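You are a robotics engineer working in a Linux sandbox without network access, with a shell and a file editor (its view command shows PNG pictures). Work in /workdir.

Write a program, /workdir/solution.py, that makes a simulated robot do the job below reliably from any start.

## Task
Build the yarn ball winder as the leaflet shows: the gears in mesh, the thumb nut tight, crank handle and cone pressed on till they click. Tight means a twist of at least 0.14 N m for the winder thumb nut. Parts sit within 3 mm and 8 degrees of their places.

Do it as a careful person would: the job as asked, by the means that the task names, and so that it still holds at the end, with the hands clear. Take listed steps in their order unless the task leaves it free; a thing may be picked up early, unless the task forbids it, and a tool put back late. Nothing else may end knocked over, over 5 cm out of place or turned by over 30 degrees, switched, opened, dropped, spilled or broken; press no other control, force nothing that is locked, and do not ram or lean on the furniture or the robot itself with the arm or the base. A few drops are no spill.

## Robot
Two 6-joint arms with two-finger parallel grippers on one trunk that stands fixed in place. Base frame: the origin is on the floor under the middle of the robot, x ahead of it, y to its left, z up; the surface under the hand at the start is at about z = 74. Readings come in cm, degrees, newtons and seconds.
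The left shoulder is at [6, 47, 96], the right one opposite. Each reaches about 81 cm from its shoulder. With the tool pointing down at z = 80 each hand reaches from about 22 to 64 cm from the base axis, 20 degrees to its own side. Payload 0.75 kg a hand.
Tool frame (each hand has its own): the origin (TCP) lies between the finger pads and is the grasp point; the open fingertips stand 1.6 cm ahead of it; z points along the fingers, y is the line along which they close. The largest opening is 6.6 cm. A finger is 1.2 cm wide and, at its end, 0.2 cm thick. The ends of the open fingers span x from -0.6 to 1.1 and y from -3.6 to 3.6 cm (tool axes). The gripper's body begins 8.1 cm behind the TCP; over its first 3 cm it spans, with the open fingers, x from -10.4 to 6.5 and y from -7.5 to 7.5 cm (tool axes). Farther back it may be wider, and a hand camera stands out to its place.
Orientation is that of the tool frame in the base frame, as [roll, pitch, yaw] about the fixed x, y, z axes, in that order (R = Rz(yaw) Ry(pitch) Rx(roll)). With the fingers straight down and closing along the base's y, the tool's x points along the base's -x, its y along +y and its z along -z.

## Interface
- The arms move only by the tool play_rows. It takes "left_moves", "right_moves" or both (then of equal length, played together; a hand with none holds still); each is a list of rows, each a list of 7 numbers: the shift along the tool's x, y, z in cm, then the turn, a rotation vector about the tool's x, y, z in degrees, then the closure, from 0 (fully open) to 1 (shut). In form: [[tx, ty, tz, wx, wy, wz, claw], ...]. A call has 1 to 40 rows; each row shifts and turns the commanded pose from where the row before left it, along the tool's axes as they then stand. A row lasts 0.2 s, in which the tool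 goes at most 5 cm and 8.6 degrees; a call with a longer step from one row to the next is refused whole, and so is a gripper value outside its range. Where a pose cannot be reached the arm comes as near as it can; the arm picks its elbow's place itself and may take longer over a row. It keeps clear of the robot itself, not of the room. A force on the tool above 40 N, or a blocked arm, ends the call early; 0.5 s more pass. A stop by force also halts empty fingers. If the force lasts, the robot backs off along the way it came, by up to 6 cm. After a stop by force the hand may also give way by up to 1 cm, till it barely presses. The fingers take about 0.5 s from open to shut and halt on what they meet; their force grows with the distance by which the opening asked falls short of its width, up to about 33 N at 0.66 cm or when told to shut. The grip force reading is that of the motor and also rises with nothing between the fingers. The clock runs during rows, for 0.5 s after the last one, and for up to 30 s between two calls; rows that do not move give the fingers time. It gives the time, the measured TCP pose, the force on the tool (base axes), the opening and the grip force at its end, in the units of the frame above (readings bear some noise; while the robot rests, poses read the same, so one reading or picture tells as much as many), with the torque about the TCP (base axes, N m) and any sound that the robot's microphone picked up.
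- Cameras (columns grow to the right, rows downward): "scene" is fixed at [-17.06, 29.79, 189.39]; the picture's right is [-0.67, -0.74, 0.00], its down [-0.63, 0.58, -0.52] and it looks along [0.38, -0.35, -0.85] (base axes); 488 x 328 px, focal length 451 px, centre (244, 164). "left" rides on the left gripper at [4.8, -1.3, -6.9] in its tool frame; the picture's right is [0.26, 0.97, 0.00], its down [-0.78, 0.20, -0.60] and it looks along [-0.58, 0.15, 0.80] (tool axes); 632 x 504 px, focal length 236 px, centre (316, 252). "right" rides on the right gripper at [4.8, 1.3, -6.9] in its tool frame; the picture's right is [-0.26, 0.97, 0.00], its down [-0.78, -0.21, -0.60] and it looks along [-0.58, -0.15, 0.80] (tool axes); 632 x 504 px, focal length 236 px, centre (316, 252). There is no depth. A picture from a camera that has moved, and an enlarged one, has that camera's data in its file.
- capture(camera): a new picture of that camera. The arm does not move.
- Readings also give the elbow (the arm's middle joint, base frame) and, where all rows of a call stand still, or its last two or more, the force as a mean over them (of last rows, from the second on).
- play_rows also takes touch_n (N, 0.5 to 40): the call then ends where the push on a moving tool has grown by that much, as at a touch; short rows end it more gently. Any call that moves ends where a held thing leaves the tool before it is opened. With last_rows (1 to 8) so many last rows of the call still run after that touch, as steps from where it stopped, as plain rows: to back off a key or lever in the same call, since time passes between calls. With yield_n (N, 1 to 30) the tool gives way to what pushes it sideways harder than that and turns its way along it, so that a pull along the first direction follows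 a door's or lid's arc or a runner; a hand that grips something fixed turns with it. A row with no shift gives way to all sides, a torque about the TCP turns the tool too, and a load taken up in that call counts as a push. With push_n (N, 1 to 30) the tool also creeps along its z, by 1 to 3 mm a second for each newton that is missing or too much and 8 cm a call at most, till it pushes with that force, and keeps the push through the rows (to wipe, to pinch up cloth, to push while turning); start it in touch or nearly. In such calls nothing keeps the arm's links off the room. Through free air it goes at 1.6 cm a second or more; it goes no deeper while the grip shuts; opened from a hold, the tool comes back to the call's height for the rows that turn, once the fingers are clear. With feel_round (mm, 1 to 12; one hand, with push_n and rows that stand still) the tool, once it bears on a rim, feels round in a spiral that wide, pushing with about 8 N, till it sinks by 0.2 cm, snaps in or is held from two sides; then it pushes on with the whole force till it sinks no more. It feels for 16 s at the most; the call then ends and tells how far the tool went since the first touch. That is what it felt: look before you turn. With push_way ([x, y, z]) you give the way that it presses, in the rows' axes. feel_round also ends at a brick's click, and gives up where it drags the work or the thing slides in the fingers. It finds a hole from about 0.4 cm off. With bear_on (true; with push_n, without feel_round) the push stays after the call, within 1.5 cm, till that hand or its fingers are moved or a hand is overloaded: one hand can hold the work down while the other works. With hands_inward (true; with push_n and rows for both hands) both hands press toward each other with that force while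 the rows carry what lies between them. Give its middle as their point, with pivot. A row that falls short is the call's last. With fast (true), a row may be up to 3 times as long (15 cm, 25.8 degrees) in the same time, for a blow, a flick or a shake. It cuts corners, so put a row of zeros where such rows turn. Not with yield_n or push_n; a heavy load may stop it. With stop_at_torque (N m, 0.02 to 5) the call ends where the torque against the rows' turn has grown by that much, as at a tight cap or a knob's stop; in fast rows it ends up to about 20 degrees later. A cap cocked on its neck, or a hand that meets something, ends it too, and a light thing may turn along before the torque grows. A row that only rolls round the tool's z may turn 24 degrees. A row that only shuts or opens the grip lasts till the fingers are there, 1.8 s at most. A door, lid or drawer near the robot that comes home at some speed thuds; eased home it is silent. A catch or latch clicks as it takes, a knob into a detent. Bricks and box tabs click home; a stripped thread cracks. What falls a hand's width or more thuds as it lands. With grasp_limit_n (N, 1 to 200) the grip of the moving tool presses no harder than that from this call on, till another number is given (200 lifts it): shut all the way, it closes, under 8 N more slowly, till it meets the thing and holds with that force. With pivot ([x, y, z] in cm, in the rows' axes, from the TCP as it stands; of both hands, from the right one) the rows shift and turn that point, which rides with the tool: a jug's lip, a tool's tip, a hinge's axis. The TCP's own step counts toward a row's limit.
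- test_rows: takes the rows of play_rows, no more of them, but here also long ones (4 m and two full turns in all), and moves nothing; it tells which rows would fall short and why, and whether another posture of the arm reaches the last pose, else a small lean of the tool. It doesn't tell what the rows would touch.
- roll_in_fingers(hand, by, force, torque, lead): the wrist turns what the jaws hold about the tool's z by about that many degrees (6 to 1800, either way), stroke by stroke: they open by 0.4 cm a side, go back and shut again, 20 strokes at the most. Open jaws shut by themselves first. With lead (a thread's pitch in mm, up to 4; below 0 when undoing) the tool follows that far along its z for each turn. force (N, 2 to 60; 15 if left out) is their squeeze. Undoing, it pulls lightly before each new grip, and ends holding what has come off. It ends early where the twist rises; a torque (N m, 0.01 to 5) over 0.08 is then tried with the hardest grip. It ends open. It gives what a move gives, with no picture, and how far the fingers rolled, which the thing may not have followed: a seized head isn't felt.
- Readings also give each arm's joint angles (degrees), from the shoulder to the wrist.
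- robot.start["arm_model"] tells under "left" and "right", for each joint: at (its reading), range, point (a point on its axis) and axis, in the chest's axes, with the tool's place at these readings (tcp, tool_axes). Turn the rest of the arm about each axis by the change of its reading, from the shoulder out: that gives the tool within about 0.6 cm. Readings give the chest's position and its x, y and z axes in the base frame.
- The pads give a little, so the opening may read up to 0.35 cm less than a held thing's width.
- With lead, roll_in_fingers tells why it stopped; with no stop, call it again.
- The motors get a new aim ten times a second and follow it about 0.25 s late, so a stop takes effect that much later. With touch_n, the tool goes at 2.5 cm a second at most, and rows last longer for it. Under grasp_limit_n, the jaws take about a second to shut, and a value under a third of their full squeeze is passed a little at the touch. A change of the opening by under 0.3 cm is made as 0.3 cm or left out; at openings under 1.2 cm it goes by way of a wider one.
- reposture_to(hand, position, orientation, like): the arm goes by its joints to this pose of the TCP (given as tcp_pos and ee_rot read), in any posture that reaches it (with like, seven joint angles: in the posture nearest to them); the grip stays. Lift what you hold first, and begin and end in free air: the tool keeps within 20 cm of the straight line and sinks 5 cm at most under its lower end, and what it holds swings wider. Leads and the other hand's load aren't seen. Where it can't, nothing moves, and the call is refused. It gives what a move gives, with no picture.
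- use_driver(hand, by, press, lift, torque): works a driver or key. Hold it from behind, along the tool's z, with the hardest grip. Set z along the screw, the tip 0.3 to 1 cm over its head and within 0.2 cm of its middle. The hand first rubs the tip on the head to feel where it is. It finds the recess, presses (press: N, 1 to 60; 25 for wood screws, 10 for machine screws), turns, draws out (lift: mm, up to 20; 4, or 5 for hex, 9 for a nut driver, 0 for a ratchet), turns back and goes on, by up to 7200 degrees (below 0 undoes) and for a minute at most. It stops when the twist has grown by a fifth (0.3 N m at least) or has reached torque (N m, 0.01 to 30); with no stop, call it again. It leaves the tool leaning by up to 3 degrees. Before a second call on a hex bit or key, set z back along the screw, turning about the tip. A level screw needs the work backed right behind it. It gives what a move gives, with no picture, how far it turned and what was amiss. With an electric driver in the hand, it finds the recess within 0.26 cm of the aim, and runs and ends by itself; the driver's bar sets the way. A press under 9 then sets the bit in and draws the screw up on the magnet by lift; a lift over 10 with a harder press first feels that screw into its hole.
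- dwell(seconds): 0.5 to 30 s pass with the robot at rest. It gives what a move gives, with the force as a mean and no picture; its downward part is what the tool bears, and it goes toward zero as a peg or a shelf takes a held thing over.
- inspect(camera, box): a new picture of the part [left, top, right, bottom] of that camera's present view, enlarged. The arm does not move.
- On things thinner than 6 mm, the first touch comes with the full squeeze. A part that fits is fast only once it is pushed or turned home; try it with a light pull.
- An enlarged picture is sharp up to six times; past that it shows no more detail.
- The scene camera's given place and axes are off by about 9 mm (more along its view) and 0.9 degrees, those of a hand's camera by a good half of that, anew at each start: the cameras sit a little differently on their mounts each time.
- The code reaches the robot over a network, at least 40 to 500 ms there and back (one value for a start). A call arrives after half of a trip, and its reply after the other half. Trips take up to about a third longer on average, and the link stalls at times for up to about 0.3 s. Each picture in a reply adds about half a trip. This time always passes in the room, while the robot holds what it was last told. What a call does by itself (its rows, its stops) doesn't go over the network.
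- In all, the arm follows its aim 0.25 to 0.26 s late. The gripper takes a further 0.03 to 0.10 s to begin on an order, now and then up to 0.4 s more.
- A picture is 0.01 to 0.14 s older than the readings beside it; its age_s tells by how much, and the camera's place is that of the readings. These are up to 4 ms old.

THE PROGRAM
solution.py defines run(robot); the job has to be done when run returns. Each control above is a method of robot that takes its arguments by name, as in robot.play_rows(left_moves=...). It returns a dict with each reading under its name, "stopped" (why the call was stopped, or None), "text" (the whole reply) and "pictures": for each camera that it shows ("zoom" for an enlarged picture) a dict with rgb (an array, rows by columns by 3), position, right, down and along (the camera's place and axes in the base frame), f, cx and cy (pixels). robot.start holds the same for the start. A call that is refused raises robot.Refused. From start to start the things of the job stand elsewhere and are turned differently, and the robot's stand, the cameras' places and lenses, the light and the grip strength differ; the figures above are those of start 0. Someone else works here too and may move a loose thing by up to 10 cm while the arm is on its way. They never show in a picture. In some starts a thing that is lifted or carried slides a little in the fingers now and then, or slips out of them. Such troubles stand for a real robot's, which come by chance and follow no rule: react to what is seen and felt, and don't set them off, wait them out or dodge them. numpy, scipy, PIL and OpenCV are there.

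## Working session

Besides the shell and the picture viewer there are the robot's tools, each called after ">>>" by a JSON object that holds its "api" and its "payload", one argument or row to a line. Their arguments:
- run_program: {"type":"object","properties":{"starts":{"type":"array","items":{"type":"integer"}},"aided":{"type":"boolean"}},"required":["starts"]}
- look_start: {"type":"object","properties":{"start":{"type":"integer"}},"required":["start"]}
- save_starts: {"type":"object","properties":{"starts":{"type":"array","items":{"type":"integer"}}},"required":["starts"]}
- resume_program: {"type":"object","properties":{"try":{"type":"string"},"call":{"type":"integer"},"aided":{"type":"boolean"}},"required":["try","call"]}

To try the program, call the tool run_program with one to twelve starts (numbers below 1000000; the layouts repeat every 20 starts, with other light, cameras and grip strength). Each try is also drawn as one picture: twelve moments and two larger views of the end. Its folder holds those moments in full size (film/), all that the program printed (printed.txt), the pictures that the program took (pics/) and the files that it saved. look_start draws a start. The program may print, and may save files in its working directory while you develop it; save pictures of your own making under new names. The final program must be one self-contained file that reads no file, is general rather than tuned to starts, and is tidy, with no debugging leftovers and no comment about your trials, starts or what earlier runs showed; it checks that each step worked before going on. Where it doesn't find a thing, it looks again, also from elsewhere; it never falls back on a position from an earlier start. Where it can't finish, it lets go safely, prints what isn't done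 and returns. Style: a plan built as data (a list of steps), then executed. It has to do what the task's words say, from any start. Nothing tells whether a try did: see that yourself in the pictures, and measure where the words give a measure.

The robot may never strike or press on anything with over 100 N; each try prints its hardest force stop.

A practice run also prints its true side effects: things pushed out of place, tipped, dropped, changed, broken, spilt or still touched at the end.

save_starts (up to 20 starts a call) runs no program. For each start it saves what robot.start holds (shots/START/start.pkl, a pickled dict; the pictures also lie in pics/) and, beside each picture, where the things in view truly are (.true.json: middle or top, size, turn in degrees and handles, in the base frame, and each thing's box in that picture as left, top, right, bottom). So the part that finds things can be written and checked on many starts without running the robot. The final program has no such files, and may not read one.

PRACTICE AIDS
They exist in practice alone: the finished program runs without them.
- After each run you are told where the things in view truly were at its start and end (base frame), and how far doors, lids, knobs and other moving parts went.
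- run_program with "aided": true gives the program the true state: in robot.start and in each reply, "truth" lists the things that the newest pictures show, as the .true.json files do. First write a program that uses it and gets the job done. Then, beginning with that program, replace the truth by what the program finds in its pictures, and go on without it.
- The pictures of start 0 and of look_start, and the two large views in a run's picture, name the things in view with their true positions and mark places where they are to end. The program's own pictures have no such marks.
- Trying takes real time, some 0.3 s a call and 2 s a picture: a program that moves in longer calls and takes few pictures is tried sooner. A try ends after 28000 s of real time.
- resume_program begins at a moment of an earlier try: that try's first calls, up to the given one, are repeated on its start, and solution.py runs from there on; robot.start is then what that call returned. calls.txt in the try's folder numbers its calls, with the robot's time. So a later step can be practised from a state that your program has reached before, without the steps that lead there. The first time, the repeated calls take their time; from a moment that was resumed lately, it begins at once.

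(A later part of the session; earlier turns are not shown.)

```bash
cd /workdir && cat m/j_handling.py m/k_fastening.py m/l_steps.py m/w_plan.py x_dev.py x_main.py
```

```text
# ---------------------------------------------------------------- measuring close up

SEEN, FAINTLY_SEEN = 0.36, 0.28


def turned(part, turns):
    """The part's pose turned about its middle by each of the rotation vectors (degrees)."""
    return [twist(np.r_[0, 0, 0, turn * DEG], part.middle) @ part.pose for turn in turns]


def spins_of(part):
    """The turns about its own axis (degrees) by which a toothed part may have crept."""
    return (0, -4, 4, 8) if part.kind in (NUT, SMALL_GEAR, LARGE_GEAR) else (0,)


def best_fit(views, kind, starts, weight, screens):
    fits = [fit(views, kind.shape, start, weight, screens, slack=0.3) for start in starts]
    best = max(fits, key=lambda found: found.score)
    return best._replace(pose=best_twin(views, kind, best.pose, screens))


def measure_loose(bench, part, reach):
    """Measures a part that should lie within reach of its known place."""
    view, screens = look(bench.arm, surroundings(part, reach)), bench.others(part)
    angles = np.arange(-12, 13, 4)
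    if part.kind in (SPACER, CRANK, CONE) and tilt_of(part.pose) < 45 * DEG:
        angles = [0]
    elif part.kind is CRANK:
        angles = np.r_[angles, angles + 180]
    starts = [part.pose] + search(view, part.shape, turned(part, np.outer(angles, UP)), reach, screens)[:3]
    found = best_fit([view], part.kind, starts, rest_weight(part.kind, part.pose, 0.4), screens)
    note("loose", part, found)
    if found.score < SEEN:
        bench.lose(part)
        raise Setback(f"the {part.name} is not where it was")
    part.put(levelled(part.kind, found.pose))


def measure_held(bench):
    """Measures how the part sits in the fingers, where it may have slid or swung; returns the view."""
    arm, part = bench.arm, bench.arm.held
    view, closing = look(arm, surroundings(part, 1.3)), arm.pose[:3, 1]
    across, askew = np.cross(part.pose[:3, 2], closing), np.arcsin(part.pose[:3, 2] @ closing) / DEG
    straighter = np.linspace(0, -askew, int(abs(askew) / 6) + 1) if abs(askew) < 60 else [0]
    against_pads = np.r_[0, 0, 0, across] / (0.7 * DEG if abs(askew) < 6 else 4 * DEG)
    fits = []
    for swings, reach, enough in ((range(-18, 19, 6), 0.8, 0.5), (range(-64, 65, 8), 1.8, 0)):
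        turns = [swing * closing + angle * unit(across) for swing in swings for angle in straighter]
        poses = [pose @ frame(rot_z(spin * DEG)) for pose in turned(part, turns) for spin in spins_of(part)]
        starts = [part.pose] + search(view, part.shape, poses, reach, level=False)[:3]
        fits.append(best_fit([view], part.kind, starts, spread(0.3, 5) + np.outer(against_pads, against_pads),
                             bench.others(part)))
        if fits[-1].score > enough:
            break
    found = fits[-1] if fits[-1].score > fits[0].score + 0.08 else fits[0]
    note("held", part, found)
    if found.score > FAINTLY_SEEN:
        part.put(found.pose, arm)
    return view


def measure_winder(bench, close_view):
    """Measures how the gears on the base are turned, and then the base together with them."""
    base, whole = bench.base, base_shape()
    views = [look(bench.arm, surroundings(base, 0.5)), close_view]
    gears = [thing for thing in bench.things if thing.fitted and thing.kind in (LARGE_GEAR, SMALL_GEAR)]
    for gear in gears:
        riders = [thing for thing in bench.things if thing.carrier is gear and thing.kind is CRANK]
        shape = Shape().add(gear.shape, frame())
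        for rider in riders:
            shape.add(rider.shape, rider.local)
        starts = turned(gear, np.outer(gear.kind.headings - gear.kind.headings[2], UP) / DEG)
        found = best_fit(views, gear.kind._replace(shape=shape), starts, spread(0.15, (0.3, 0.3, 5)),
                         bench.others(gear, *riders))
        note("gear", gear, found)
        if found.score > SEEN and found.count > 30:
            gear.local = frame(rot_z(heading_of(invert(base.pose) @ found.pose)), gear.local[:3, 3])
        whole.add(gear.shape, gear.local)
    found = fit(views, whole, base.pose, spread(0.15, 0.3), bench.others(base, *gears), bench.home, slack=0.3)
    note("base", base, found)
    base.put(found.pose)


def put_on_seat(bench, part, height):
    """Notes that the part stands on the axis of its seat at that height."""
    host = bench.named(part.seat.host.name)[0]
    turn = rot_z(heading_of(invert(host.pose) @ part.pose))
    part.put(host.pose @ frame(turn, part.seat.place + height * UP), host)


def height_over_seat(bench, part):
    """Measures how far above its place a part on the winder is, from elsewhere if need be."""
    arm, seat, screens = bench.arm, part.seat, bench.others(part)
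    put_on_seat(bench, part, seat.catch)
    for vantage in [None, *varied(arm, vantages(bench, arm, part.middle, 18), 2)]:
        if vantage is not None:
            bench.travel(arm, vantage)
        view = look(arm, surroundings(part, 1.5))
        measure_winder(bench, view)
        starts = [part.pose @ frame(rot_z(spin * DEG), (0, 0, height - seat.catch))
                  for height in np.arange(0, seat.depth, 0.1) for spin in spins_of(part)]
        starts.sort(key=lambda pose: -agreement_in(view, part.shape, pose, screens).sum())
        found = best_fit([view], part.kind, starts[:5], spread((0.05, 0.05, 0.5), (1, 1, 5)), screens)
        height = found.pose[2, 3] - part.pose[2, 3] + seat.catch
        note("over", part, found, height)
        if found.score > SEEN:
            part.put(found.pose)
            put_on_seat(bench, part, height)
            return height
    bench.lose(part)
    raise Setback(f"the {part.name} is not on the winder")


# ---------------------------------------------------------------- taking and leaving parts

EMPTY = 0.7


def take(bench, move):
    """Closes in on the part, looking again on the way, grips it and lifts it free."""
    arm, part = move.arm, move.part
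    planned = part.pose @ move.grasp
    bench.travel(arm, backed(planned, STAND_OFFS[0]))
    arm.grip(move.opening)
    for stand_off, reach in zip(STAND_OFFS, (1.5, 0.6)):
        arm.settle(backed(part.pose @ move.grasp, stand_off), within=0.3)
        measure_loose(bench, part, reach)
        drift = difference(part.pose @ move.grasp, planned, planned[:3, 3])
        if np.linalg.norm(drift[:3]) > 1.2 or np.linalg.norm(drift[3:]) > 10 * DEG:
            raise Setback(f"the {part.name} lies otherwise than it did")
    tool = part.pose @ move.grasp
    arm.settle(tool, within=0.12, tries=3, step=0.6)
    note("arrive", arm.pose[:3, 3] - tool[:3, 3])
    if np.linalg.norm((arm.pose - tool)[:3, 3]) > 0.7:
        raise Setback(f"the fingers are held up near the {part.name}")
    arm.grip(0)
    note("grip", arm.opening, move.width)
    if not max(move.width - 0.6, EMPTY) < arm.opening < move.opening - 0.25:
        raise Setback(f"the fingers have missed the {part.name}")
    part.put(part.pose, arm)
    arm.held = part
    lift_free(arm)
    measure_held(bench)


def lift_free(arm):
    arm.glide(shifted(arm.pose, UP * (lift_of(arm.held) + 0.5)), step=0.4)
    arm.held.seat = None


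def bring(arm, pose, **how):
    """Settles the hand so that the part which it holds has this pose."""
    arm.settle(pose @ invert(arm.held.local), arm.held.local[:3, 3], **how)


def let_go(arm, opening):
    arm.follow([arm.joints])
    arm.held.put(arm.held.pose)
    arm.held = None
    arm.grip(opening)


def withdraw(bench):
    """Draws the hand back along its fingers: by 4 cm, or further where that is free."""
    arm = bench.arm
    tools = np.array([backed(arm.pose, by) for by in (4, 6, 8)])
    free = bench.room(tools, hand_points(round(arm.opening, 1))) > 0
    free &= joint_room(joints_for(arm.shoulder, tools)) > 0
    arm.glide(tools[np.cumprod(free[1:]).sum()], step=0.6)


def set_down(bench, move):
    """Puts the held part on the table."""
    arm, part = move.arm, move.part
    above = shifted(move.goal, UP * (0.6 + HOVER))
    bench.travel(arm, above @ invert(part.local))
    measure_held(bench)
    bring(arm, above, within=0.2)
    arm.glide(shifted(move.goal, -0.3 * UP) @ invert(part.local), step=0.25)
    note("down", part.pose[:3, 3] - move.goal[:3, 3], difference(part.pose, move.goal, part.middle)[3:] / DEG)
    let_go(arm, move.opening)
    part.put(move.goal)
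    withdraw(bench)
    measure_loose(bench, part, 1.0)


def goal_in_view(bench, move):
    """Measures the held part and the winder in the same picture; returns the seated pose nearest to the move's."""
    measure_winder(bench, measure_held(bench))
    return max(seated_poses(bench, move.seat), key=lambda pose: np.trace(pose[:3, :3].T @ move.goal[:3, :3]))


def line_up(bench, move):
    """Holds the part just above the way in to its seat; returns the pose that it is to have there."""
    arm, part, depth = move.arm, move.part, move.seat.depth
    bench.travel(arm, shifted(move.goal, UP * (depth + HOVER)) @ invert(part.local))
    for _ in range(4):
        goal = goal_in_view(bench, move)
        miss = difference(shifted(goal, UP * (depth + HOVER)), part.pose, part.pose[:3, 3])
        note("miss", miss[:3], miss[3:] / DEG)
        if np.linalg.norm(miss[:3]) < 0.25 and np.linalg.norm(miss[3:]) < 1.5 * DEG:
            break
        bring(arm, shifted(goal, UP * (depth + HOVER)), within=0.08, step=0.5)
    bring(arm, shifted(goal, UP * (depth + 0.35)), within=0.08, tries=3, step=0.2)
    note("lined", part.pose[:3, 3] - goal[:3, 3])
    return goal


def insert(bench, move):
    """Lowers the held part on to its seat in stages, as far as it slides by itself, and lets go of it."""
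    arm, part, seat = move.arm, move.part, move.seat
    goal = line_up(bench, move)
    part.seat, arm.heard = seat, ""
    for height in [seat.depth - 0.8] * (seat.depth - 0.8 > seat.catch) + [seat.catch - 0.2]:
        arm.glide(shifted(goal, UP * height) @ invert(part.local), step=0.2)
        goal = goal_in_view(bench, move)
        expected = max(height, seat.catch)
        note("lower", height, part.pose[:3, 3] - goal[:3, 3], difference(part.pose, goal, goal[:3, 3])[3:] / DEG, arm.reply[arm.side + "_wrist_force"])
        if part.pose[2, 3] - goal[2, 3] > expected + min(0.45, 0.65 * (seat.depth - expected)):
            raise Setback(f"the {part.name} does not slide on")
    let_go(arm, move.opening)
    withdraw(bench)


def perform(bench, move):
    """Does the next half of a move: the taking, or, with the part in hand, the leaving."""
    note("move", move.part, move.arm.side, "held" if move.arm.held else "take", "seat" if move.seat else "table", round(lean_of(move.part.pose @ move.grasp)), round(lean_of(move.goal @ move.grasp)), float(move.cost), float(move.opening), move.part.middle, move.goal[:3, 3], round(tilt_of(move.goal) / DEG))
    if move.arm.held is None:
        take(bench, move)
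    elif move.seat:
        insert(bench, move)
    else:
        set_down(bench, move)


def put_on(bench, kind, seat):
    """Sees to it that a part of this kind stands on the seat, as far down as it slides by itself; returns it."""
    for _ in range(12):
        if bench.lost or not bench.loose(kind):
            seek_missing(bench)
        parts = bench.loose(kind)
        if not parts:
            raise Setback(f"the {kind.name} is nowhere to be seen")
        for part in parts:
            if part.seat is seat and height_over_seat(bench, part) < seat.catch + 0.3:
                return part
        perform(bench, choose_move(bench, parts, seat))
    raise Setback(f"the {kind.name} does not get to its place")


def recover(bench):
    """Gets the hand free after a setback. It keeps a part that it still holds."""
    arm, part = bench.arm, bench.arm.held
    arm.anchor()
    low = arm.pose[2, 3] < HIGH_FLOOR + 5
    if part:
        arm.grip(0)
        if arm.opening > EMPTY:
            return lift_free(arm) if low else None
        let_go(arm, 3)
        if not part.seat:
            bench.lose(part)
    elif arm.claw == 1:
        arm.grip(arm.opening + 1)
    if low:
        withdraw(bench)


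# ---------------------------------------------------------------- fastening

NUT_OPENING = 3.8
NUT_TORQUE = 0.28
ROLL_STIFFNESS = 0.15 / DEG
FINGERTIP = np.array([0.35, 0, 1.6])


def over_nut(arm, nut, roll):
    """The upright tool pose in which the wrist, at this roll, turns about the nut's axis."""
    tool = frame(rot_y(np.pi), nut.pose[:3, 3] + 2.05 * UP)
    return tool @ frame(rot_z(roll - arm.joints_at(tool)[5]))


def clear_stroke(bench, nut):
    """The first and last roll of the longest stroke in which the hand touches nothing."""
    rolls = np.arange(-150, 151, 10) * DEG
    clear = bench.room(np.array([over_nut(bench.arm, nut, roll) for roll in rolls]), hand_points(NUT_OPENING),
                       [nut, *bench.named(LARGE_GEAR.name)]) > 0.3
    stretches = np.split(np.arange(len(rolls)), np.flatnonzero(np.diff(clear)) + 1)
    longest = max(stretches, key=lambda stretch: clear[stretch].sum())
    return rolls[longest[0]], rolls[longest[-1]]


def holds_torque(arm):
    """Turns on, a little at a time; returns whether the twist rises well above that of a tight nut."""
    for _ in range(14):
        arm.roll(2.5 * DEG, 1.3 * DEG)
        by_lag = (arm.order[5] - arm.joints[5]) * ROLL_STIFFNESS
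        by_motor = arm.reply[arm.side + "_ft_torque"][2]
        note("torque", by_lag, by_motor, arm.joints[5] / DEG)
        if min(by_lag, by_motor) > 0.7 * NUT_TORQUE and by_lag + by_motor > 2 * NUT_TORQUE:
            return True
    return False


def screw_down(bench, nut):
    """Runs the nut down its thread stroke by stroke, and tightens it."""
    arm, height, stopped = bench.arm, nut.local[2, 3] - nut.seat.place[2], False
    first, last = clear_stroke(bench, nut)
    for _ in range(int(9 * 2 * np.pi / (last - first + 0.1)) + 3):
        tool = over_nut(arm, nut, first)
        if np.linalg.norm((arm.pose - tool)[:3, 3]) > 1:
            bench.travel(arm, backed(tool, 3))
            arm.grip(NUT_OPENING)
        arm.settle(tool, within=0.1, tries=3, step=0.6)
        arm.grip(0)
        if abs(arm.opening - 2.7) > 0.4:
            raise Setback("the fingers have missed the thumb nut")
        if height > nut.seat.catch - 0.15:
            arm.glide(shifted(arm.pose, -0.15 * UP))
        tight = (stopped or height < 0.05) and holds_torque(arm)
        stopped = not tight and arm.roll(last - arm.joints[5], 8 * DEG, stop_at_torque=0.1)
        note("stroke", height, tight, stopped, arm.joints[5] / DEG, arm.opening)
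        arm.grip(NUT_OPENING)
        if stopped:
            arm.anchor()
        if tight:
            return withdraw(bench)
        arm.roll(first - arm.joints[5], 22 * DEG)
        height = height_over_seat(bench, nut)
    raise Setback("the thumb nut does not come tight")


def top_of(part):
    return apply(part.pose, UP * part.shape.corners[:, 2].max())


def pressing_way(bench, part):
    """The arm that can best press on top of the part, and its pose with the shut fingertips at the origin."""
    hands = np.array([hand_pose((0, 0, 0), heading, tilt) @ frame(place=-FINGERTIP)
                      for heading in range(-180, 180, 15) for tilt in range(-32, 33, 8)])
    stations = [shifted(hands, top_of(part) + by * UP) for by in (-0.3, 3)]
    costs = crowding(bench, stations, hand_points(0), [part]) + lean_cost(hands, 15)
    costs = np.array([costs + stations_cost(arm, stations)[0] for arm in bench.arms])
    if not np.isfinite(costs.min()):
        raise Setback(f"no hand can press on the {part.name}")
    arm, hand = np.unravel_index(costs.argmin(), costs.shape)
    return bench.arms[arm], hands[hand]


def has_clicked(bench):
    return any(word in arm.heard for arm in bench.arms for word in ("snap", "click"))


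def press_home(bench, part):
    """Presses on top of the part with the shut fingertips, harder and harder, till it clicks."""
    arm, hand = pressing_way(bench, part)
    bench.travel(arm, shifted(hand, top_of(part) + 3 * UP))
    height_over_seat(bench, part)
    bench.travel(arm, shifted(hand, top_of(part) + 3 * UP))
    arm.grip(0)
    arm.settle(shifted(hand, top_of(part) + 0.5 * UP), FINGERTIP, within=0.1, tries=3)
    arm.glide(shifted(hand, top_of(part) - 0.2 * UP), step=0.2)
    for force in (8, 12, 15, 18, 21, 24, 27, 30, 30):
        arm.push(force)
        off = apply(arm.pose, FINGERTIP) - top_of(part)
        note("push", force, off, arm.heard, arm.reply["stopped"])
        if has_clicked(bench) or arm.reply["stopped"] or off[2] < -1.2:
            break
    arm.anchor()
    arm.glide(shifted(hand, top_of(part) + 5 * UP), step=0.6)
    arm.grip(4)
    if not has_clicked(bench):
        raise Setback(f"the {part.name} has not clicked")


# ---------------------------------------------------------------- the steps

def make_room(bench):
    """Moves aside the parts that lie on the base, or that the growing winder would touch or shut in."""
    for _ in range(10):
        if bench.lost:
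            seek_missing(bench)
        move = clearing_move(bench, [step.arguments for step in PLAN if step.arguments])
        if move is None:
            return
        perform(bench, move)


def confirm(bench, part):
    """Counts the part as fitted if it is seen to be all the way down."""
    if height_over_seat(bench, part) > 0.3:
        raise Setback(f"the {part.name} stands too high")
    put_on_seat(bench, part, 0)
    part.fitted = True


def slide_on(bench, kind, seat):
    part = put_on(bench, kind, seat)
    put_on_seat(bench, part, 0)
    part.fitted = True


def screw_on(bench, kind, seat):
    nut = put_on(bench, kind, seat)
    screw_down(bench, nut)
    confirm(bench, nut)


def press_on(bench, kind, seat):
    part = put_on(bench, kind, seat)
    if not has_clicked(bench):
        press_home(bench, part)
    confirm(bench, part)


def clear_hands(bench):
    """Puts down whatever is still held, and takes both hands away."""
    arm, part = bench.arm, bench.arm.held
    if part:
        move = move_aside(bench, part, resting_places(bench, part, None))
        if move:
            set_down(bench, move)
        else:
            drop = TABLE - apply(part.pose, part.shape.corners)[:, 2].min()
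            arm.glide(shifted(arm.pose, drop * UP), step=0.3)
            let_go(arm, arm.opening + 1)
            withdraw(bench)
    bench.travel(arm, PARKING[arm.side])


# ---------------------------------------------------------------- the plan

Step = namedtuple("Step", "title action arguments", defaults=((),))

PLAN = [
    Step("find the base and the parts", survey),
    Step("make room around the base", make_room),
    Step("spacer on the plain axle", slide_on, (SPACER, Seat(BASE, (*PLAIN_AXLE, DECK), 4.17, any_turn))),
    Step("spacer on the threaded axle", slide_on, (SPACER, Seat(BASE, (*THREADED_AXLE, DECK), 5.1, any_turn))),
    Step("large gear on the threaded axle", slide_on,
         (LARGE_GEAR, Seat(BASE, (*THREADED_AXLE, DECK + 1), 4.1, pin_outwards))),
    Step("small gear on the plain axle, in mesh", slide_on,
         (SMALL_GEAR, Seat(BASE, (*PLAIN_AXLE, DECK + 1), 3.17, in_mesh))),
    Step("thumb nut screwed on tight", screw_on,
         (NUT, Seat(BASE, (*THREADED_AXLE, DECK + 3.87), 1.23, any_turn, catch=0.83, lean=0))),
    Step("crank handle pressed on to the large gear's pin", press_on,
         (CRANK, Seat(LARGE_GEAR, (*CRANK_PIN, 1.2), 2.2, any_turn, catch=0.12))),
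    Step("cone pressed on to the small gear", press_on,
         (CONE, Seat(SMALL_GEAR, (0, 0, 2.15), 1.85, any_turn, catch=0.2))),
    Step("yarn guide in its slot", slide_on, (GUIDE, Seat(BASE, (*MORTISE, DECK), 1.6, either_way))),
]
LAST_STEP = Step("hands clear", clear_hands)
TRIES = 8


def carry_out(bench, step, after_setback=False):
    """Does the step, trying again after each setback; returns whether it got done."""
    for _ in range(TRIES):
        try:
            if after_setback:
                recover(bench)
            step.action(bench, *step.arguments)
            return True
        except (Setback, bench.robot.Refused, np.linalg.LinAlgError) as setback:
            print(f"{step.title}: {setback}")
            note("SETBACK", str(setback)[:150])
            after_setback = True
    return False


def run(robot):
    bench = Bench(robot)
    left = list(PLAN)
    while left and carry_out(bench, left[0]):
        left.pop(0)
    if not carry_out(bench, LAST_STEP, after_setback=bool(left)):
        left.append(LAST_STEP)
    print("Not done: " + "; ".join(step.title for step in left) if left else "The winder is built.")


# ================= development only
import pickle, time, traceback, base64, zlib
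LOG = []
SEATS = [step.arguments for step in PLAN if step.arguments]
np.set_printoptions(precision=2, suppress=True, linewidth=200)
_View_init = View.__init__
TRUTH = {}
def _view_init(self, arm, picture):
    _View_init(self, arm, picture)
    if not getattr(arm.robot, 'is_dev', False): return
    self.number = len(LOG)
    rgb = np.asarray(picture['rgb']).clip(0, 255).astype(np.uint8)
    LOG.append(dict(side=arm.side, joints=arm.joints, opening=arm.opening, errors=arm.errors, f=picture['f'], cx=picture['cx'], cy=picture['cy'], call=arm.robot.calls,
                    rgb=cv2.imencode('.jpg', rgb, [1, 95, cv2.IMWRITE_JPEG_SAMPLING_FACTOR, cv2.IMWRITE_JPEG_SAMPLING_FACTOR_444])[1],
                    state=state_of(BENCH[0]) if BENCH else None, truth=arm.robot.truth))
View.__init__ = _view_init
BENCH = []
KINDS = {k: v for k, v in globals().items() if isinstance(v, Kind)}
def state_of(bench):
    ids = {id(t): i for i, t in enumerate(bench.things)}; ids.update({id(a): a.side for a in bench.arms}); ids[id(None)] = None
    return dict(things=[dict(kind=[k for k, v in KINDS.items() if v is t.kind][0], local=t.local, pose=t.pose, fitted=t.fitted, seat=[i for i, (k, s) in enumerate(SEATS) if s is t.seat], carrier=ids.get(id(t.carrier))) for t in bench.things], home=bench.home, floor=bench.floor, arm=bench.arms.index(bench.arm),
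                arms=[dict({k: getattr(a, k) for k in ('errors', 'falling', 'claw', 'order', 'given_mount', 'shoulder', 'joints', 'opening')}, lag=a.lag.copy(), held=ids.get(id(a.held))) for a in bench.arms])
def restore(bench, st, offline=False):
    bench.things = [Thing(KINDS[t['kind']], t['local']) for t in st['things']]
    arms = {a.side: a for a in bench.arms}
    for th, t in zip(bench.things, st['things']):
        th.fitted = t['fitted']; th.seat = SEATS[t['seat'][0]][1] if t.get('seat') else None; c = t['carrier']
        th.carrier = None if c is None else arms[c] if isinstance(c, str) else bench.things[c]
    bench.arm = bench.arms[st.get('arm', 0)]; bench.home = st['home']; bench.floor = st['floor']; bench.base = (bench.named('base') or [None])[0]
    for a, d in zip(bench.arms, st['arms']):
        for k, v in d.items():
            if offline or k not in ('joints', 'opening'): setattr(a, k, v)
        a.held = None if d['held'] is None else bench.things[d['held']]
class DevRobot:
    is_dev = True
    def __init__(self, robot, calls=0):
        self.r = robot; self.start = robot.start; self.Refused = robot.Refused; self.calls = calls; self.truth = robot.start.get('truth'); self.trace = []
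    def __getattr__(self, name):
        f = getattr(self.r, name)
        def call(**kw):
            self.calls += 1
            r = f(**kw)
            if r.get('truth'): self.truth = [t for t in r['truth'] if 'size' in t]
            if name not in ('inspect', 'capture'): self.trace.append((self.calls, name, kw, {k: v for k, v in r.items() if k not in ('pictures', 'truth')}))
            return r
        return call
STATES = {}
def mark(bench, name):
    STATES[name] = (bench.robot.calls, state_of(bench))
def dump(bench):
    pickle.dump(dict(views=LOG, states=STATES, trace=bench.robot.trace, lens={s: {k: (v if k != 'rgb' else np.shape(v)) for k, v in bench.robot.start['pictures'][s].items()} for s in ('left', 'right')}), open('log.pkl', 'wb')); open('notes.txt', 'w').write('\n'.join(NOTES))
def note(tag, *a):
    out = []
    for x in a:
        if isinstance(x, Thing): th = x; out.append(x.name)
        elif isinstance(x, Fit):
            d = difference(x.pose, th.pose, th.middle); out.append(f"s{x.score:.2f} n{x.count} d{d[:3]} {np.round(d[3:]/DEG,1)}")
        elif isinstance(x, float): out.append(f"{x:.2f}")
        else: out.append(str(np.round(x, 2)) if isinstance(x, (np.ndarray, list)) else str(x))
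    b = BENCH[0] if BENCH else None
    if VERBOSE[0]: print(f"c{b.robot.calls if b else 0} v{len(LOG)-1} {tag}", *out)
    NOTES.append(f"c{b.robot.calls if b else 0} v{len(LOG)-1} {tag} " + ' '.join(out))
VERBOSE = [True]; NOTES = []
def begin(robot):
    """A bench, restored from the embedded state if there is one."""
    st = globals().get('RESUME')
    if st is None:
        bench = Bench(DevRobot(robot)); BENCH.append(bench); return bench
    st = pickle.loads(zlib.decompress(base64.b64decode(st)))
    dev = DevRobot(robot, st['calls']); dev.start = dict(robot.start, pictures={s: dict(p, rgb=np.zeros(p['rgb'], np.uint8)) for s, p in st['lens'].items()})
    if 'left_tcp_pos' not in dev.start: dev.start = dict(robot.dwell(seconds=0.5), pictures=dev.start['pictures']); dev.calls += 1
    bench = Bench(dev); BENCH.append(bench); restore(bench, st['state']); return bench

def run(robot):
    bench = begin(robot); VERBOSE[0] = False
    first = globals().get('FIRST', 0); t0 = time.time(); left = list(PLAN[first:globals().get('UNTIL', 99)])
    import io, contextlib
    out = io.StringIO()
    try:
        with contextlib.redirect_stdout(out):
            while left:
                mark(bench, f"s{PLAN.index(left[0])}"); note("STEP", left[0].title)
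                if not carry_out(bench, left[0], after_setback=bool(globals().get('SETBACK')) and left[0] is PLAN[first]): break
                left.pop(0)
            mark(bench, 'end')
            carry_out(bench, LAST_STEP, after_setback=bool(left))
    except Exception:
        traceback.print_exc(file=__import__('sys').stdout, limit=-3)
    print(out.getvalue()[:600], 'LEFT', len(left), 'calls', bench.robot.calls, 'views', len(LOG), 'cpu', round(time.process_time()))
    dump(bench)
```

```bash
cd /workdir && cat m/d_vision.py m/f_finding.py
```

```text
# ---------------------------------------------------------------- measuring in pictures

GAMMA = 2.2
Fit = namedtuple("Fit", "pose weight score count")


def camera_of(picture):
    axes = np.array([picture["right"], picture["down"], picture["along"]], float).T
    return frame(Rotation.from_matrix(axes).as_matrix(), picture["position"])


def sample(image, pixels):
    pixels = pixels.astype(np.float32) - 0.5
    return cv2.remap(image, pixels[..., 0], pixels[..., 1], cv2.INTER_LINEAR, borderMode=cv2.BORDER_REPLICATE)


class View:
    """A picture from a hand camera. Its pose follows the arm's calibration as that improves."""

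    def __init__(self, arm, picture):
        self.arm, self.joints = arm, arm.joints
        self.rgb = np.asarray(picture["rgb"])
        self.focal, self.centre = picture["f"], np.array([picture["cx"], picture["cy"]])
        self.fingers = finger_solids(arm.opening)
        self.light = cv2.GaussianBlur((self.rgb.astype(np.float32) + 4) ** GAMMA, (0, 0), 0.8)
        self.soft = cv2.GaussianBlur(np.sqrt(self.rgb.astype(np.float32) + 4), (0, 0), 0.8)
        self.grains = {}
        self.update()

    def update(self):
        self.tool = self.arm.tool_at(self.joints, self.arm.errors)
        self.camera = self.tool @ self.arm.mount(self.arm.errors)
        self.eye = self.camera[:3, 3]

    def pixels(self, points):
        local = apply(invert(self.camera), points)
        return local[..., :2] / np.maximum(local[..., 2:], 1e-3) * self.focal + self.centre

    def ray(self, pixel):
        return self.camera[:3, :3] @ np.r_[(pixel - self.centre) / self.focal, 1]

    def scale(self, point):
        """Pixels to the cm at that point."""
        return self.focal / max((point - self.eye) @ self.camera[:3, 2], 1)

    def shows(self, points, screens=(), past_fingers=True):
        """Which points lie in the picture and are hidden neither by the fingers nor by the screens."""
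        pixels = self.pixels(points)
        shown = ((pixels > 3) & (pixels < np.array(self.rgb.shape[1::-1]) - 3)).all(1)
        solids = [(thing.shape, thing.pose, 0.03) for thing in screens]
        for shape, pose, margin in solids + [(self.fingers, self.tool, 0.1)] * past_fingers:
            back = invert(pose)
            shown[shown] = ~shape.hides(apply(back, points[shown]), apply(back, self.eye), margin)
        return shown

    def edges(self, shape, pose, screens=()):
        """The shape's visible edge points: where they are, their pixels and their normals in the picture."""
        eye = apply(invert(pose), self.eye)
        points, tangents = shape.outline(eye)
        open_ = ~shape.hides(points, eye)
        points, tangents = apply(pose, points[open_]), tangents[open_] @ pose[:3, :3].T
        shown = self.shows(points, screens, past_fingers=bool(shape.faces))
        points, pixels = points[shown], self.pixels(points[shown])
        along = self.pixels(points + 1e-3 * tangents[shown]) - pixels
        return points, pixels, unit(along[:, ::-1] * [-1, 1])

    def nearest_edges(self, pixels, normals, sigma):
        """For each pixel, the offset along its normal to the likeliest edge, and that edge's strength."""
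        steps = np.arange(-int(2.5 * sigma) - 3, int(2.5 * sigma) + 4)
        lines = pixels[:, None] + steps[None, :, None] * normals[:, None]
        profile = sum(sample(self.light, lines + k * normals[:, None, ::-1] * [1, -1]) for k in (-1.5, 0, 1.5)) / 3
        slope = np.linalg.norm(profile[:, 2:] - profile[:, :-2], axis=2)
        contrast = np.linalg.norm(profile[:, 3:-1] ** (0.5 / GAMMA) - profile[:, 1:-3] ** (0.5 / GAMMA), axis=2)
        a, b, c = slope[:, :-2], slope[:, 1:-1], slope[:, 2:]
        offset = steps[2:-2] + np.clip(0.5 * (a - c) / np.minimum(a - 2 * b + c, -1e-6), -0.5, 0.5)
        strength = contrast ** 2 / (contrast ** 2 + 0.64) * ((b >= a) & (b > c))
        best = np.arange(len(pixels)), (strength * np.exp(-0.5 * (offset / sigma) ** 2)).argmax(1)
        return offset[best], strength[best]

    def grain(self, shrink=1, faint=0.3):
        """The direction of the edge at each pixel as a doubled angle, fading out where edges are faint."""
        if (shrink, faint) not in self.grains:
            image = cv2.resize(self.soft, None, fx=1 / shrink, fy=1 / shrink, interpolation=cv2.INTER_AREA)
            gx, gy = cv2.Sobel(image, -1, 1, 0) / 8, cv2.Sobel(image, -1, 0, 1) / 8
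            xx, yy, xy = [product.sum(2) for product in (gx * gx, gy * gy, gx * gy)]
            grain = np.dstack([xx - yy, 2 * xy]) / (xx + yy + faint ** 2)[..., None]
            self.grains[shrink, faint] = cv2.GaussianBlur(grain, (0, 0), 0.6)
        return self.grains[shrink, faint]


def doubled(normals):
    return np.c_[normals[:, 0] ** 2 - normals[:, 1] ** 2, 2 * normals[:, 0] * normals[:, 1]].astype(np.float32)


def search(view, shape, poses, reach, screens=(), level=True, faint=0.3):
    """Slides each pose across the picture by up to reach; returns the best places, best first.

    With level, the poses keep their height; without, their distance from the camera.
    """
    found = []
    scale = view.scale(apply(poses[len(poses) // 2], shape.middle))
    shrink = int(np.clip(max(scale * min(shape.radius, 3) / 22, scale * reach / 45), 1, 6))
    span = int(min(reach * scale / shrink, 70)) + 1
    grain = np.pad(view.grain(shrink, faint), ((span, span), (span, span), (0, 0)))
    for pose in poses:
        points, pixels, normals = view.edges(shape, pose, screens)
        if len(pixels) < 12:
            continue
        keep = np.random.default_rng(0).permutation(len(pixels))[:140]
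        total = sum(grain[y:y + 2 * span + 1, x:x + 2 * span + 1] @ direction for (x, y), direction in
                    zip(np.minimum(pixels[keep] // shrink, np.array(grain.shape[1::-1]) - 2 * span - 1).astype(int),
                        doubled(normals[keep])))
        row, column = np.unravel_index(total.argmax(), total.shape)
        middle = points.mean(0)
        ray = view.ray(view.pixels(middle) + (np.array([column, row]) - span) * shrink)
        axis = UP if level and unit(ray)[2] < -0.3 else view.camera[:3, 2]
        place = view.eye + ray * ((middle - view.eye) @ axis) / (ray @ axis)
        found.append((total.max() / (len(keep) + 10), shifted(pose, place - middle)))
    return [pose for _, pose in sorted(found, key=lambda item: -item[0])]


def fit(views, shape, start, weight, screens=(), prior=None, slack=0.2):
    """Moves the shape until its edges lie on those in the views.

    weight tells how firmly the pose is tied to prior, slack how far off (cm) start may be.
    The result has the weight that the pictures alone give, and how well the edges agree (up to 1).
    """
    pose, prior = start, start if prior is None else prior
    evidence = np.zeros((6, 6))
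    for share in (1, 0.7, 0.5, 0.3, 0.2, 0, 0):
        centre = apply(pose, shape.middle)
        terms = []
        for view in views:
            points, pixels, normals = view.edges(shape, pose, screens)
            if len(points) < 6:
                continue
            sigma = np.clip(share * slack * view.scale(centre), 1.1, 14)
            offset, strength = view.nearest_edges(pixels, normals, sigma)
            local = apply(invert(view.camera), points)
            across = np.c_[normals, -(normals * local[:, :2]).sum(1) / local[:, 2]] * view.focal / local[:, 2:]
            across = across @ view.camera[:3, :3].T
            terms.append(np.c_[across, np.cross(points - centre, across), offset] / (0.5 * sigma))
            terms[-1] = np.c_[terms[-1], strength * min(1, 80 / len(points))]
        if not terms:
            return Fit(pose, evidence, 0.0, 0)
        terms = np.concatenate(terms)
        slopes, offset, strength = terms[:, :6], terms[:, 6], terms[:, 7]
        step, pull = np.zeros(6), weight @ difference(prior, pose, centre)
        for _ in range(4):
            trust = strength / (1 + 0.7 * (offset - slopes @ step) ** 2) ** 2
            evidence = slopes.T * trust @ slopes
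            step = np.linalg.solve(evidence + weight, slopes.T * trust @ offset + pull)
        pose = twist(step, centre) @ pose
    agreement = np.concatenate([agreement_in(view, shape, pose, screens) for view in views])
    return Fit(pose, evidence, agreement.sum() / (len(agreement) + 5), len(agreement))


def agreement_in(view, shape, pose, screens):
    _, pixels, normals = view.edges(shape, pose, screens)
    return (sample(view.grain(), pixels[None])[0] * doubled(normals)).sum(1) if len(pixels) else np.zeros(0)


# ---------------------------------------------------------------- finding things

GRID_STEP = 0.25
GRID = np.stack(np.meshgrid(np.arange(15, 90, GRID_STEP), np.arange(-61, 30, GRID_STEP), indexing="ij"), -1)
Find = namedtuple("Find", "pose merit")


def grid_at(height, every=1):
    cells = GRID[::every, ::every]
    return np.dstack([cells, np.full(cells.shape[:2], height)])


def colours_at(view, points):
    """The colour at these points, in the terms of Kind.colour."""
    if not hasattr(view, "table_colour"):
        table = grid_at(TABLE, 6)[8:32].reshape(-1, 3)
        table = table[view.shows(table)]
        seen = sample(view.soft, view.pixels(table)[None])[0] if len(table) > 20 else view.soft.reshape(-1, 3)[::97]
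        logs = 2 * np.log(seen)
        greyness = np.linalg.norm(np.diff(logs, axis=1), axis=1) + 0.3 * abs(logs[:, 1] - np.median(logs[:, 1]))
        view.table_colour = np.median(logs[greyness <= np.quantile(greyness, 0.6)], axis=0)
    logs = 2 * np.log(sample(view.soft, view.pixels(points))) - view.table_colour
    return np.stack([logs[..., 0] - logs[..., 1], logs[..., 1] - logs[..., 2], logs[..., 1]], -1)


def likeness(view, kind, points):
    """From 0 to 1, how well the colour at these points suits the kind."""
    colours, (low, high) = colours_at(view, points), np.array(kind.colour).T
    return np.clip(np.minimum(colours - low, high - colours) / [0.08, 0.1, 0.25] + 0.5, 0, 1).prod(-1)


def patches(view, kind, screens, count):
    """The places on the table where the view has the best patches of the kind's colour and size."""
    height = TABLE + min(apply(kind.rests[0], kind.shape.middle)[2], 2 if kind is not LEAFLET else 0)
    coarse = grid_at(height, 2)
    shown = view.shows(coarse.reshape(-1, 3), screens).reshape(coarse.shape[:2]).astype(np.float32)
    shown = cv2.erode(cv2.resize(shown, GRID.shape[1::-1]), np.ones((3, 3)))
    like = (likeness(view, kind, grid_at(height)) * shown).astype(np.float32)
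    sigma = kind.size / GRID_STEP
    merit = cv2.GaussianBlur(like, (0, 0), 0.55 * sigma) - 1.2 * cv2.GaussianBlur(like, (0, 0), 1.5 * sigma)
    places = []
    while len(places) < count and merit.max() > 0.04:
        place = GRID[np.unravel_index(merit.argmax(), merit.shape)]
        merit[np.linalg.norm(GRID - place, axis=2) < 1.3 * kind.size + 0.5] = 0
        places.append(np.r_[place, TABLE])
    return places


def colour_share(view, kind, pose, screens):
    """How much of the thing, if it were there, has its colour."""
    corners = kind.shape.corners
    inner = apply(pose, np.r_[0.75 * corners + 0.25 * kind.shape.middle, 0.55 * corners + 0.45 * kind.shape.middle])
    inner = inner[view.shows(inner, screens)]
    return likeness(view, kind, inner[None]).mean() if len(inner) else 0.0


def rest_weight(kind, pose, height=0.12):
    """How firmly lying on a flat top fixes a pose. A rod may be propped up on something."""
    if tilt_of(pose) > 45 * DEG and kind is not CONE:
        return spread((3, 3, 0.5), 10)
    return spread((3, 3, height), (0.7, 0.7, 15))


def best_twin(views, kind, pose, screens):
    twins = [pose @ frame(rot_z(angle)) for angle in around(kind.twins)]
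    support = [sum((agreement_in(view, kind.shape, twin, screens) - 0.35).sum() for view in views) for twin in twins]
    return twins[np.argmax(support)] if max(support) > support[0] + 3 else pose


def match(view, kind, place, reach, screens):
    """The best way in which the kind fits the view near place, or None."""
    fits = []
    for rest in kind.rests:
        headings = kind.headings if len(kind.rests) == 1 or tilt_of(rest) > 0 else [0]
        poses = search(view, kind.shape, [resting(kind, rest, place, h) for h in headings], reach, screens)
        fits += [fit([view], kind.shape, pose, rest_weight(kind, pose), screens, slack=0.35)
                 for pose in poses[:1 if len(headings) < 6 else 3]]
    return max(fits, key=lambda found: found.score, default=None)


def merit_of(views, kind, pose, screens):
    """How well edges and colour agree with this pose in all the views that show the place."""
    total = weights = 0.0
    middle = apply(pose, kind.shape.middle)
    for view in views:
        sketch = apply(pose, kind.shape.corners)
        share = view.shows(sketch, screens).mean()
        if share > 0.4:
            found = fit([view], kind.shape, pose, spread((0.3, 0.3, 0.1), (0.5, 0.5, 2)), screens, slack=0.3)
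            weight = share ** 2 * min(view.scale(middle) / 12, 1.5)
            total += weight * (found.score + 0.3 * colour_share(view, kind, found.pose, screens))
            weights += weight
    return total / (weights + 0.15)


def detect(views, kind, screens, extra_places=(), count=3):
    """Everything in the views that may be of this kind, the likeliest first."""
    finds = []
    for view in views:
        places = [(place, 0.6 * kind.size + 0.8) for place in patches(view, kind, screens, count)]
        places += [(place, 5) for place in extra_places if view.shows(place[None] + UP, screens)[0]]
        for place, reach in places:
            found = match(view, kind, place, reach, screens)
            if found and found.score > 0.22:
                finds.append((found.score * min(found.count / 60, 1), found.pose))
    ranked = []
    for _, pose in sorted(finds, key=lambda item: -item[0])[:14]:
        same = [np.linalg.norm(apply(pose, kind.shape.middle) - apply(other.pose, kind.shape.middle)) < 0.5
                and pose[:3, 2] @ other.pose[:3, 2] > 0.98 and (kind.twins > 1 or pose[:3, 0] @ other.pose[:3, 0] > 0.98)
                for other in ranked]
        if not any(same):
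            pose = best_twin(views, kind, pose, screens)
            ranked.append(Find(pose, merit_of(views, kind, pose, screens)))
    return sorted(ranked, key=lambda find: -find.merit)


# ---------------------------------------------------------------- calibration

# A thing's pose in the camera's frame, with its weight. fingers: the thing is the hand's own fingertips.
Sighting = namedtuple("Sighting", "arm joints seen weight fingers")

USUAL_ERRORS = np.r_[np.full(6, 1.5), 0.01, 0.15, 0.3, 1, 1, 0.01] * DEG
USUAL_ERRORS = np.r_[USUAL_ERRORS, np.full(3, 0.4), np.full(3, 0.4 * DEG)]


def sighting(view, shape, found, fingers=False):
    """A sighting whose weight allows for what the arm's model leaves out."""
    lever = np.eye(6)
    lever[:3, 3:] = np.cross(apply(found.pose, shape.middle) - view.tool[:3, 3], np.eye(3))
    doubt = np.linalg.inv(spread(0.02, 0.25) if fingers else spread(0.06, 0.12))
    weight = np.linalg.inv(np.linalg.inv(found.weight + spread(30, 90)) + lever @ doubt @ lever.T)
    return Sighting(view.arm, view.joints, invert(view.camera) @ found.pose, weight, fingers)


def calibrate(arms, base, sightings):
    """Finds the arms' errors and the base's pose that explain all the sightings best."""
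    def misfit(seen, errors, base_step):
        tool = seen.arm.tool_at(seen.joints, errors)
        pose = tool if seen.fingers else twist(base_step, base.pose[:3, 3]) @ base.pose
        centre = pose[:3, 3] if seen.fingers else apply(pose, base.shape.middle)
        return difference(tool @ seen.arm.mount(errors) @ seen.seen, pose, centre)

    for _ in range(3):
        level = difference(frame(rot_z(heading_of(base.pose)), np.r_[base.pose[:2, 3], TABLE]), base.pose,
                           base.pose[:3, 3])
        firmness = np.r_[np.tile(USUAL_ERRORS, len(arms)), 50, 50, 0.05, 1e-4, 1e-4, 1] ** -2.0
        normal = np.diag(firmness)
        pull = firmness * np.r_[np.concatenate([-arm.errors for arm in arms]), level]
        for seen in sightings:
            columns = np.r_[18 * arms.index(seen.arm) + np.arange(18), np.arange(-6, 0)]
            miss = misfit(seen, seen.arm.errors, np.zeros(6))
            slopes = np.array([misfit(seen, seen.arm.errors + d[:18], d[18:]) - miss for d in np.eye(24) * 1e-5]) / 1e-5
            weight = seen.weight / (1 + miss @ seen.weight @ miss / 40)
            normal[np.ix_(columns, columns)] += slopes @ weight @ slopes.T
            pull[columns] -= slopes @ weight @ miss
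        step = np.linalg.solve(normal, pull)
        for number, arm in enumerate(arms):
            arm.errors = arm.errors + step[18 * number:18 * number + 18]
        base.put(twist(step[-6:], base.pose[:3, 3]) @ base.pose)


def sight_fingers(views):
    """Measures the open fingertips in the mean of several like views, where only they stay sharp."""
    view = views[0]
    mean = View(view.arm, {"rgb": np.mean([other.rgb for other in views], axis=0), "f": view.focal,
                           "cx": view.centre[0], "cy": view.centre[1]})
    shape = finger_edges(view.arm.opening)
    nearer = [shifted(mean.tool, mean.camera[:3, 2] * step) for step in np.arange(-1.8, 1.9, 0.2)]
    start = search(mean, shape, nearer, 1.5, level=False, faint=1.2)[0]
    found = fit([mean], shape, start, spread(1, 0.5), slack=0.1)
    return sighting(mean, shape, found, fingers=True), found


def sight_base(view, base, screens, reach):
    """Measures the base in a view in which it may be off by up to reach."""
    start = base.pose
    if reach > 0.5:
        turned = [twist(np.r_[0, 0, 0, 0, 0, a * DEG * reach / 5], base.middle) @ start for a in range(-8, 9, 2)]
        start = next(iter(search(view, base.shape, turned, reach, screens, level=False)), start)
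    return fit([view], base.shape, start, spread(reach, reach), screens, slack=0.15 + 0.12 * reach)


def find_base(views):
    """The base's pose from the view that shows it best, before any calibration; or None."""
    fits = []
    for view in views:
        for place in patches(view, BASE, (), 2):
            poses = [resting(BASE, frame(), place, heading) for heading in BASE.headings]
            for pose in search(view, BASE.shape, poses, 6)[:1]:
                along = [pose @ frame(rot_z(twin), (x, 0, 0)) for twin in around(2) for x in range(-9, 10, 3)]
                for start in search(view, BASE.shape, along, 3)[:4]:
                    found = fit([view], BASE.shape, start, spread(3, 3), slack=1.2)
                    fits.append(fit([view], BASE.shape, found.pose, spread(3, 3), slack=0.5))
    fits = [found for found in fits if found.score > 0.45 and found.count > 150]
    return max(fits, key=lambda found: found.score * found.count).pose if fits else None


def find_leaflet(view):
    """The leaflet's pose from a view towards the back of the table, or None."""
    poses = [resting(LEAFLET, frame(), (x, y, TABLE), heading)
             for x in (60, 70, 80, 90) for y in range(-32, 13, 4) for heading in LEAFLET.headings]
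    fits = [fit([view], LEAFLET.shape, pose, rest_weight(LEAFLET, pose), slack=1)
            for pose in search(view, LEAFLET.shape, poses, 5.5)[:12]]
    best = max(fits, key=lambda found: found.score * found.count, default=None)
    return best.pose if best and best.score > 0.5 else None
```

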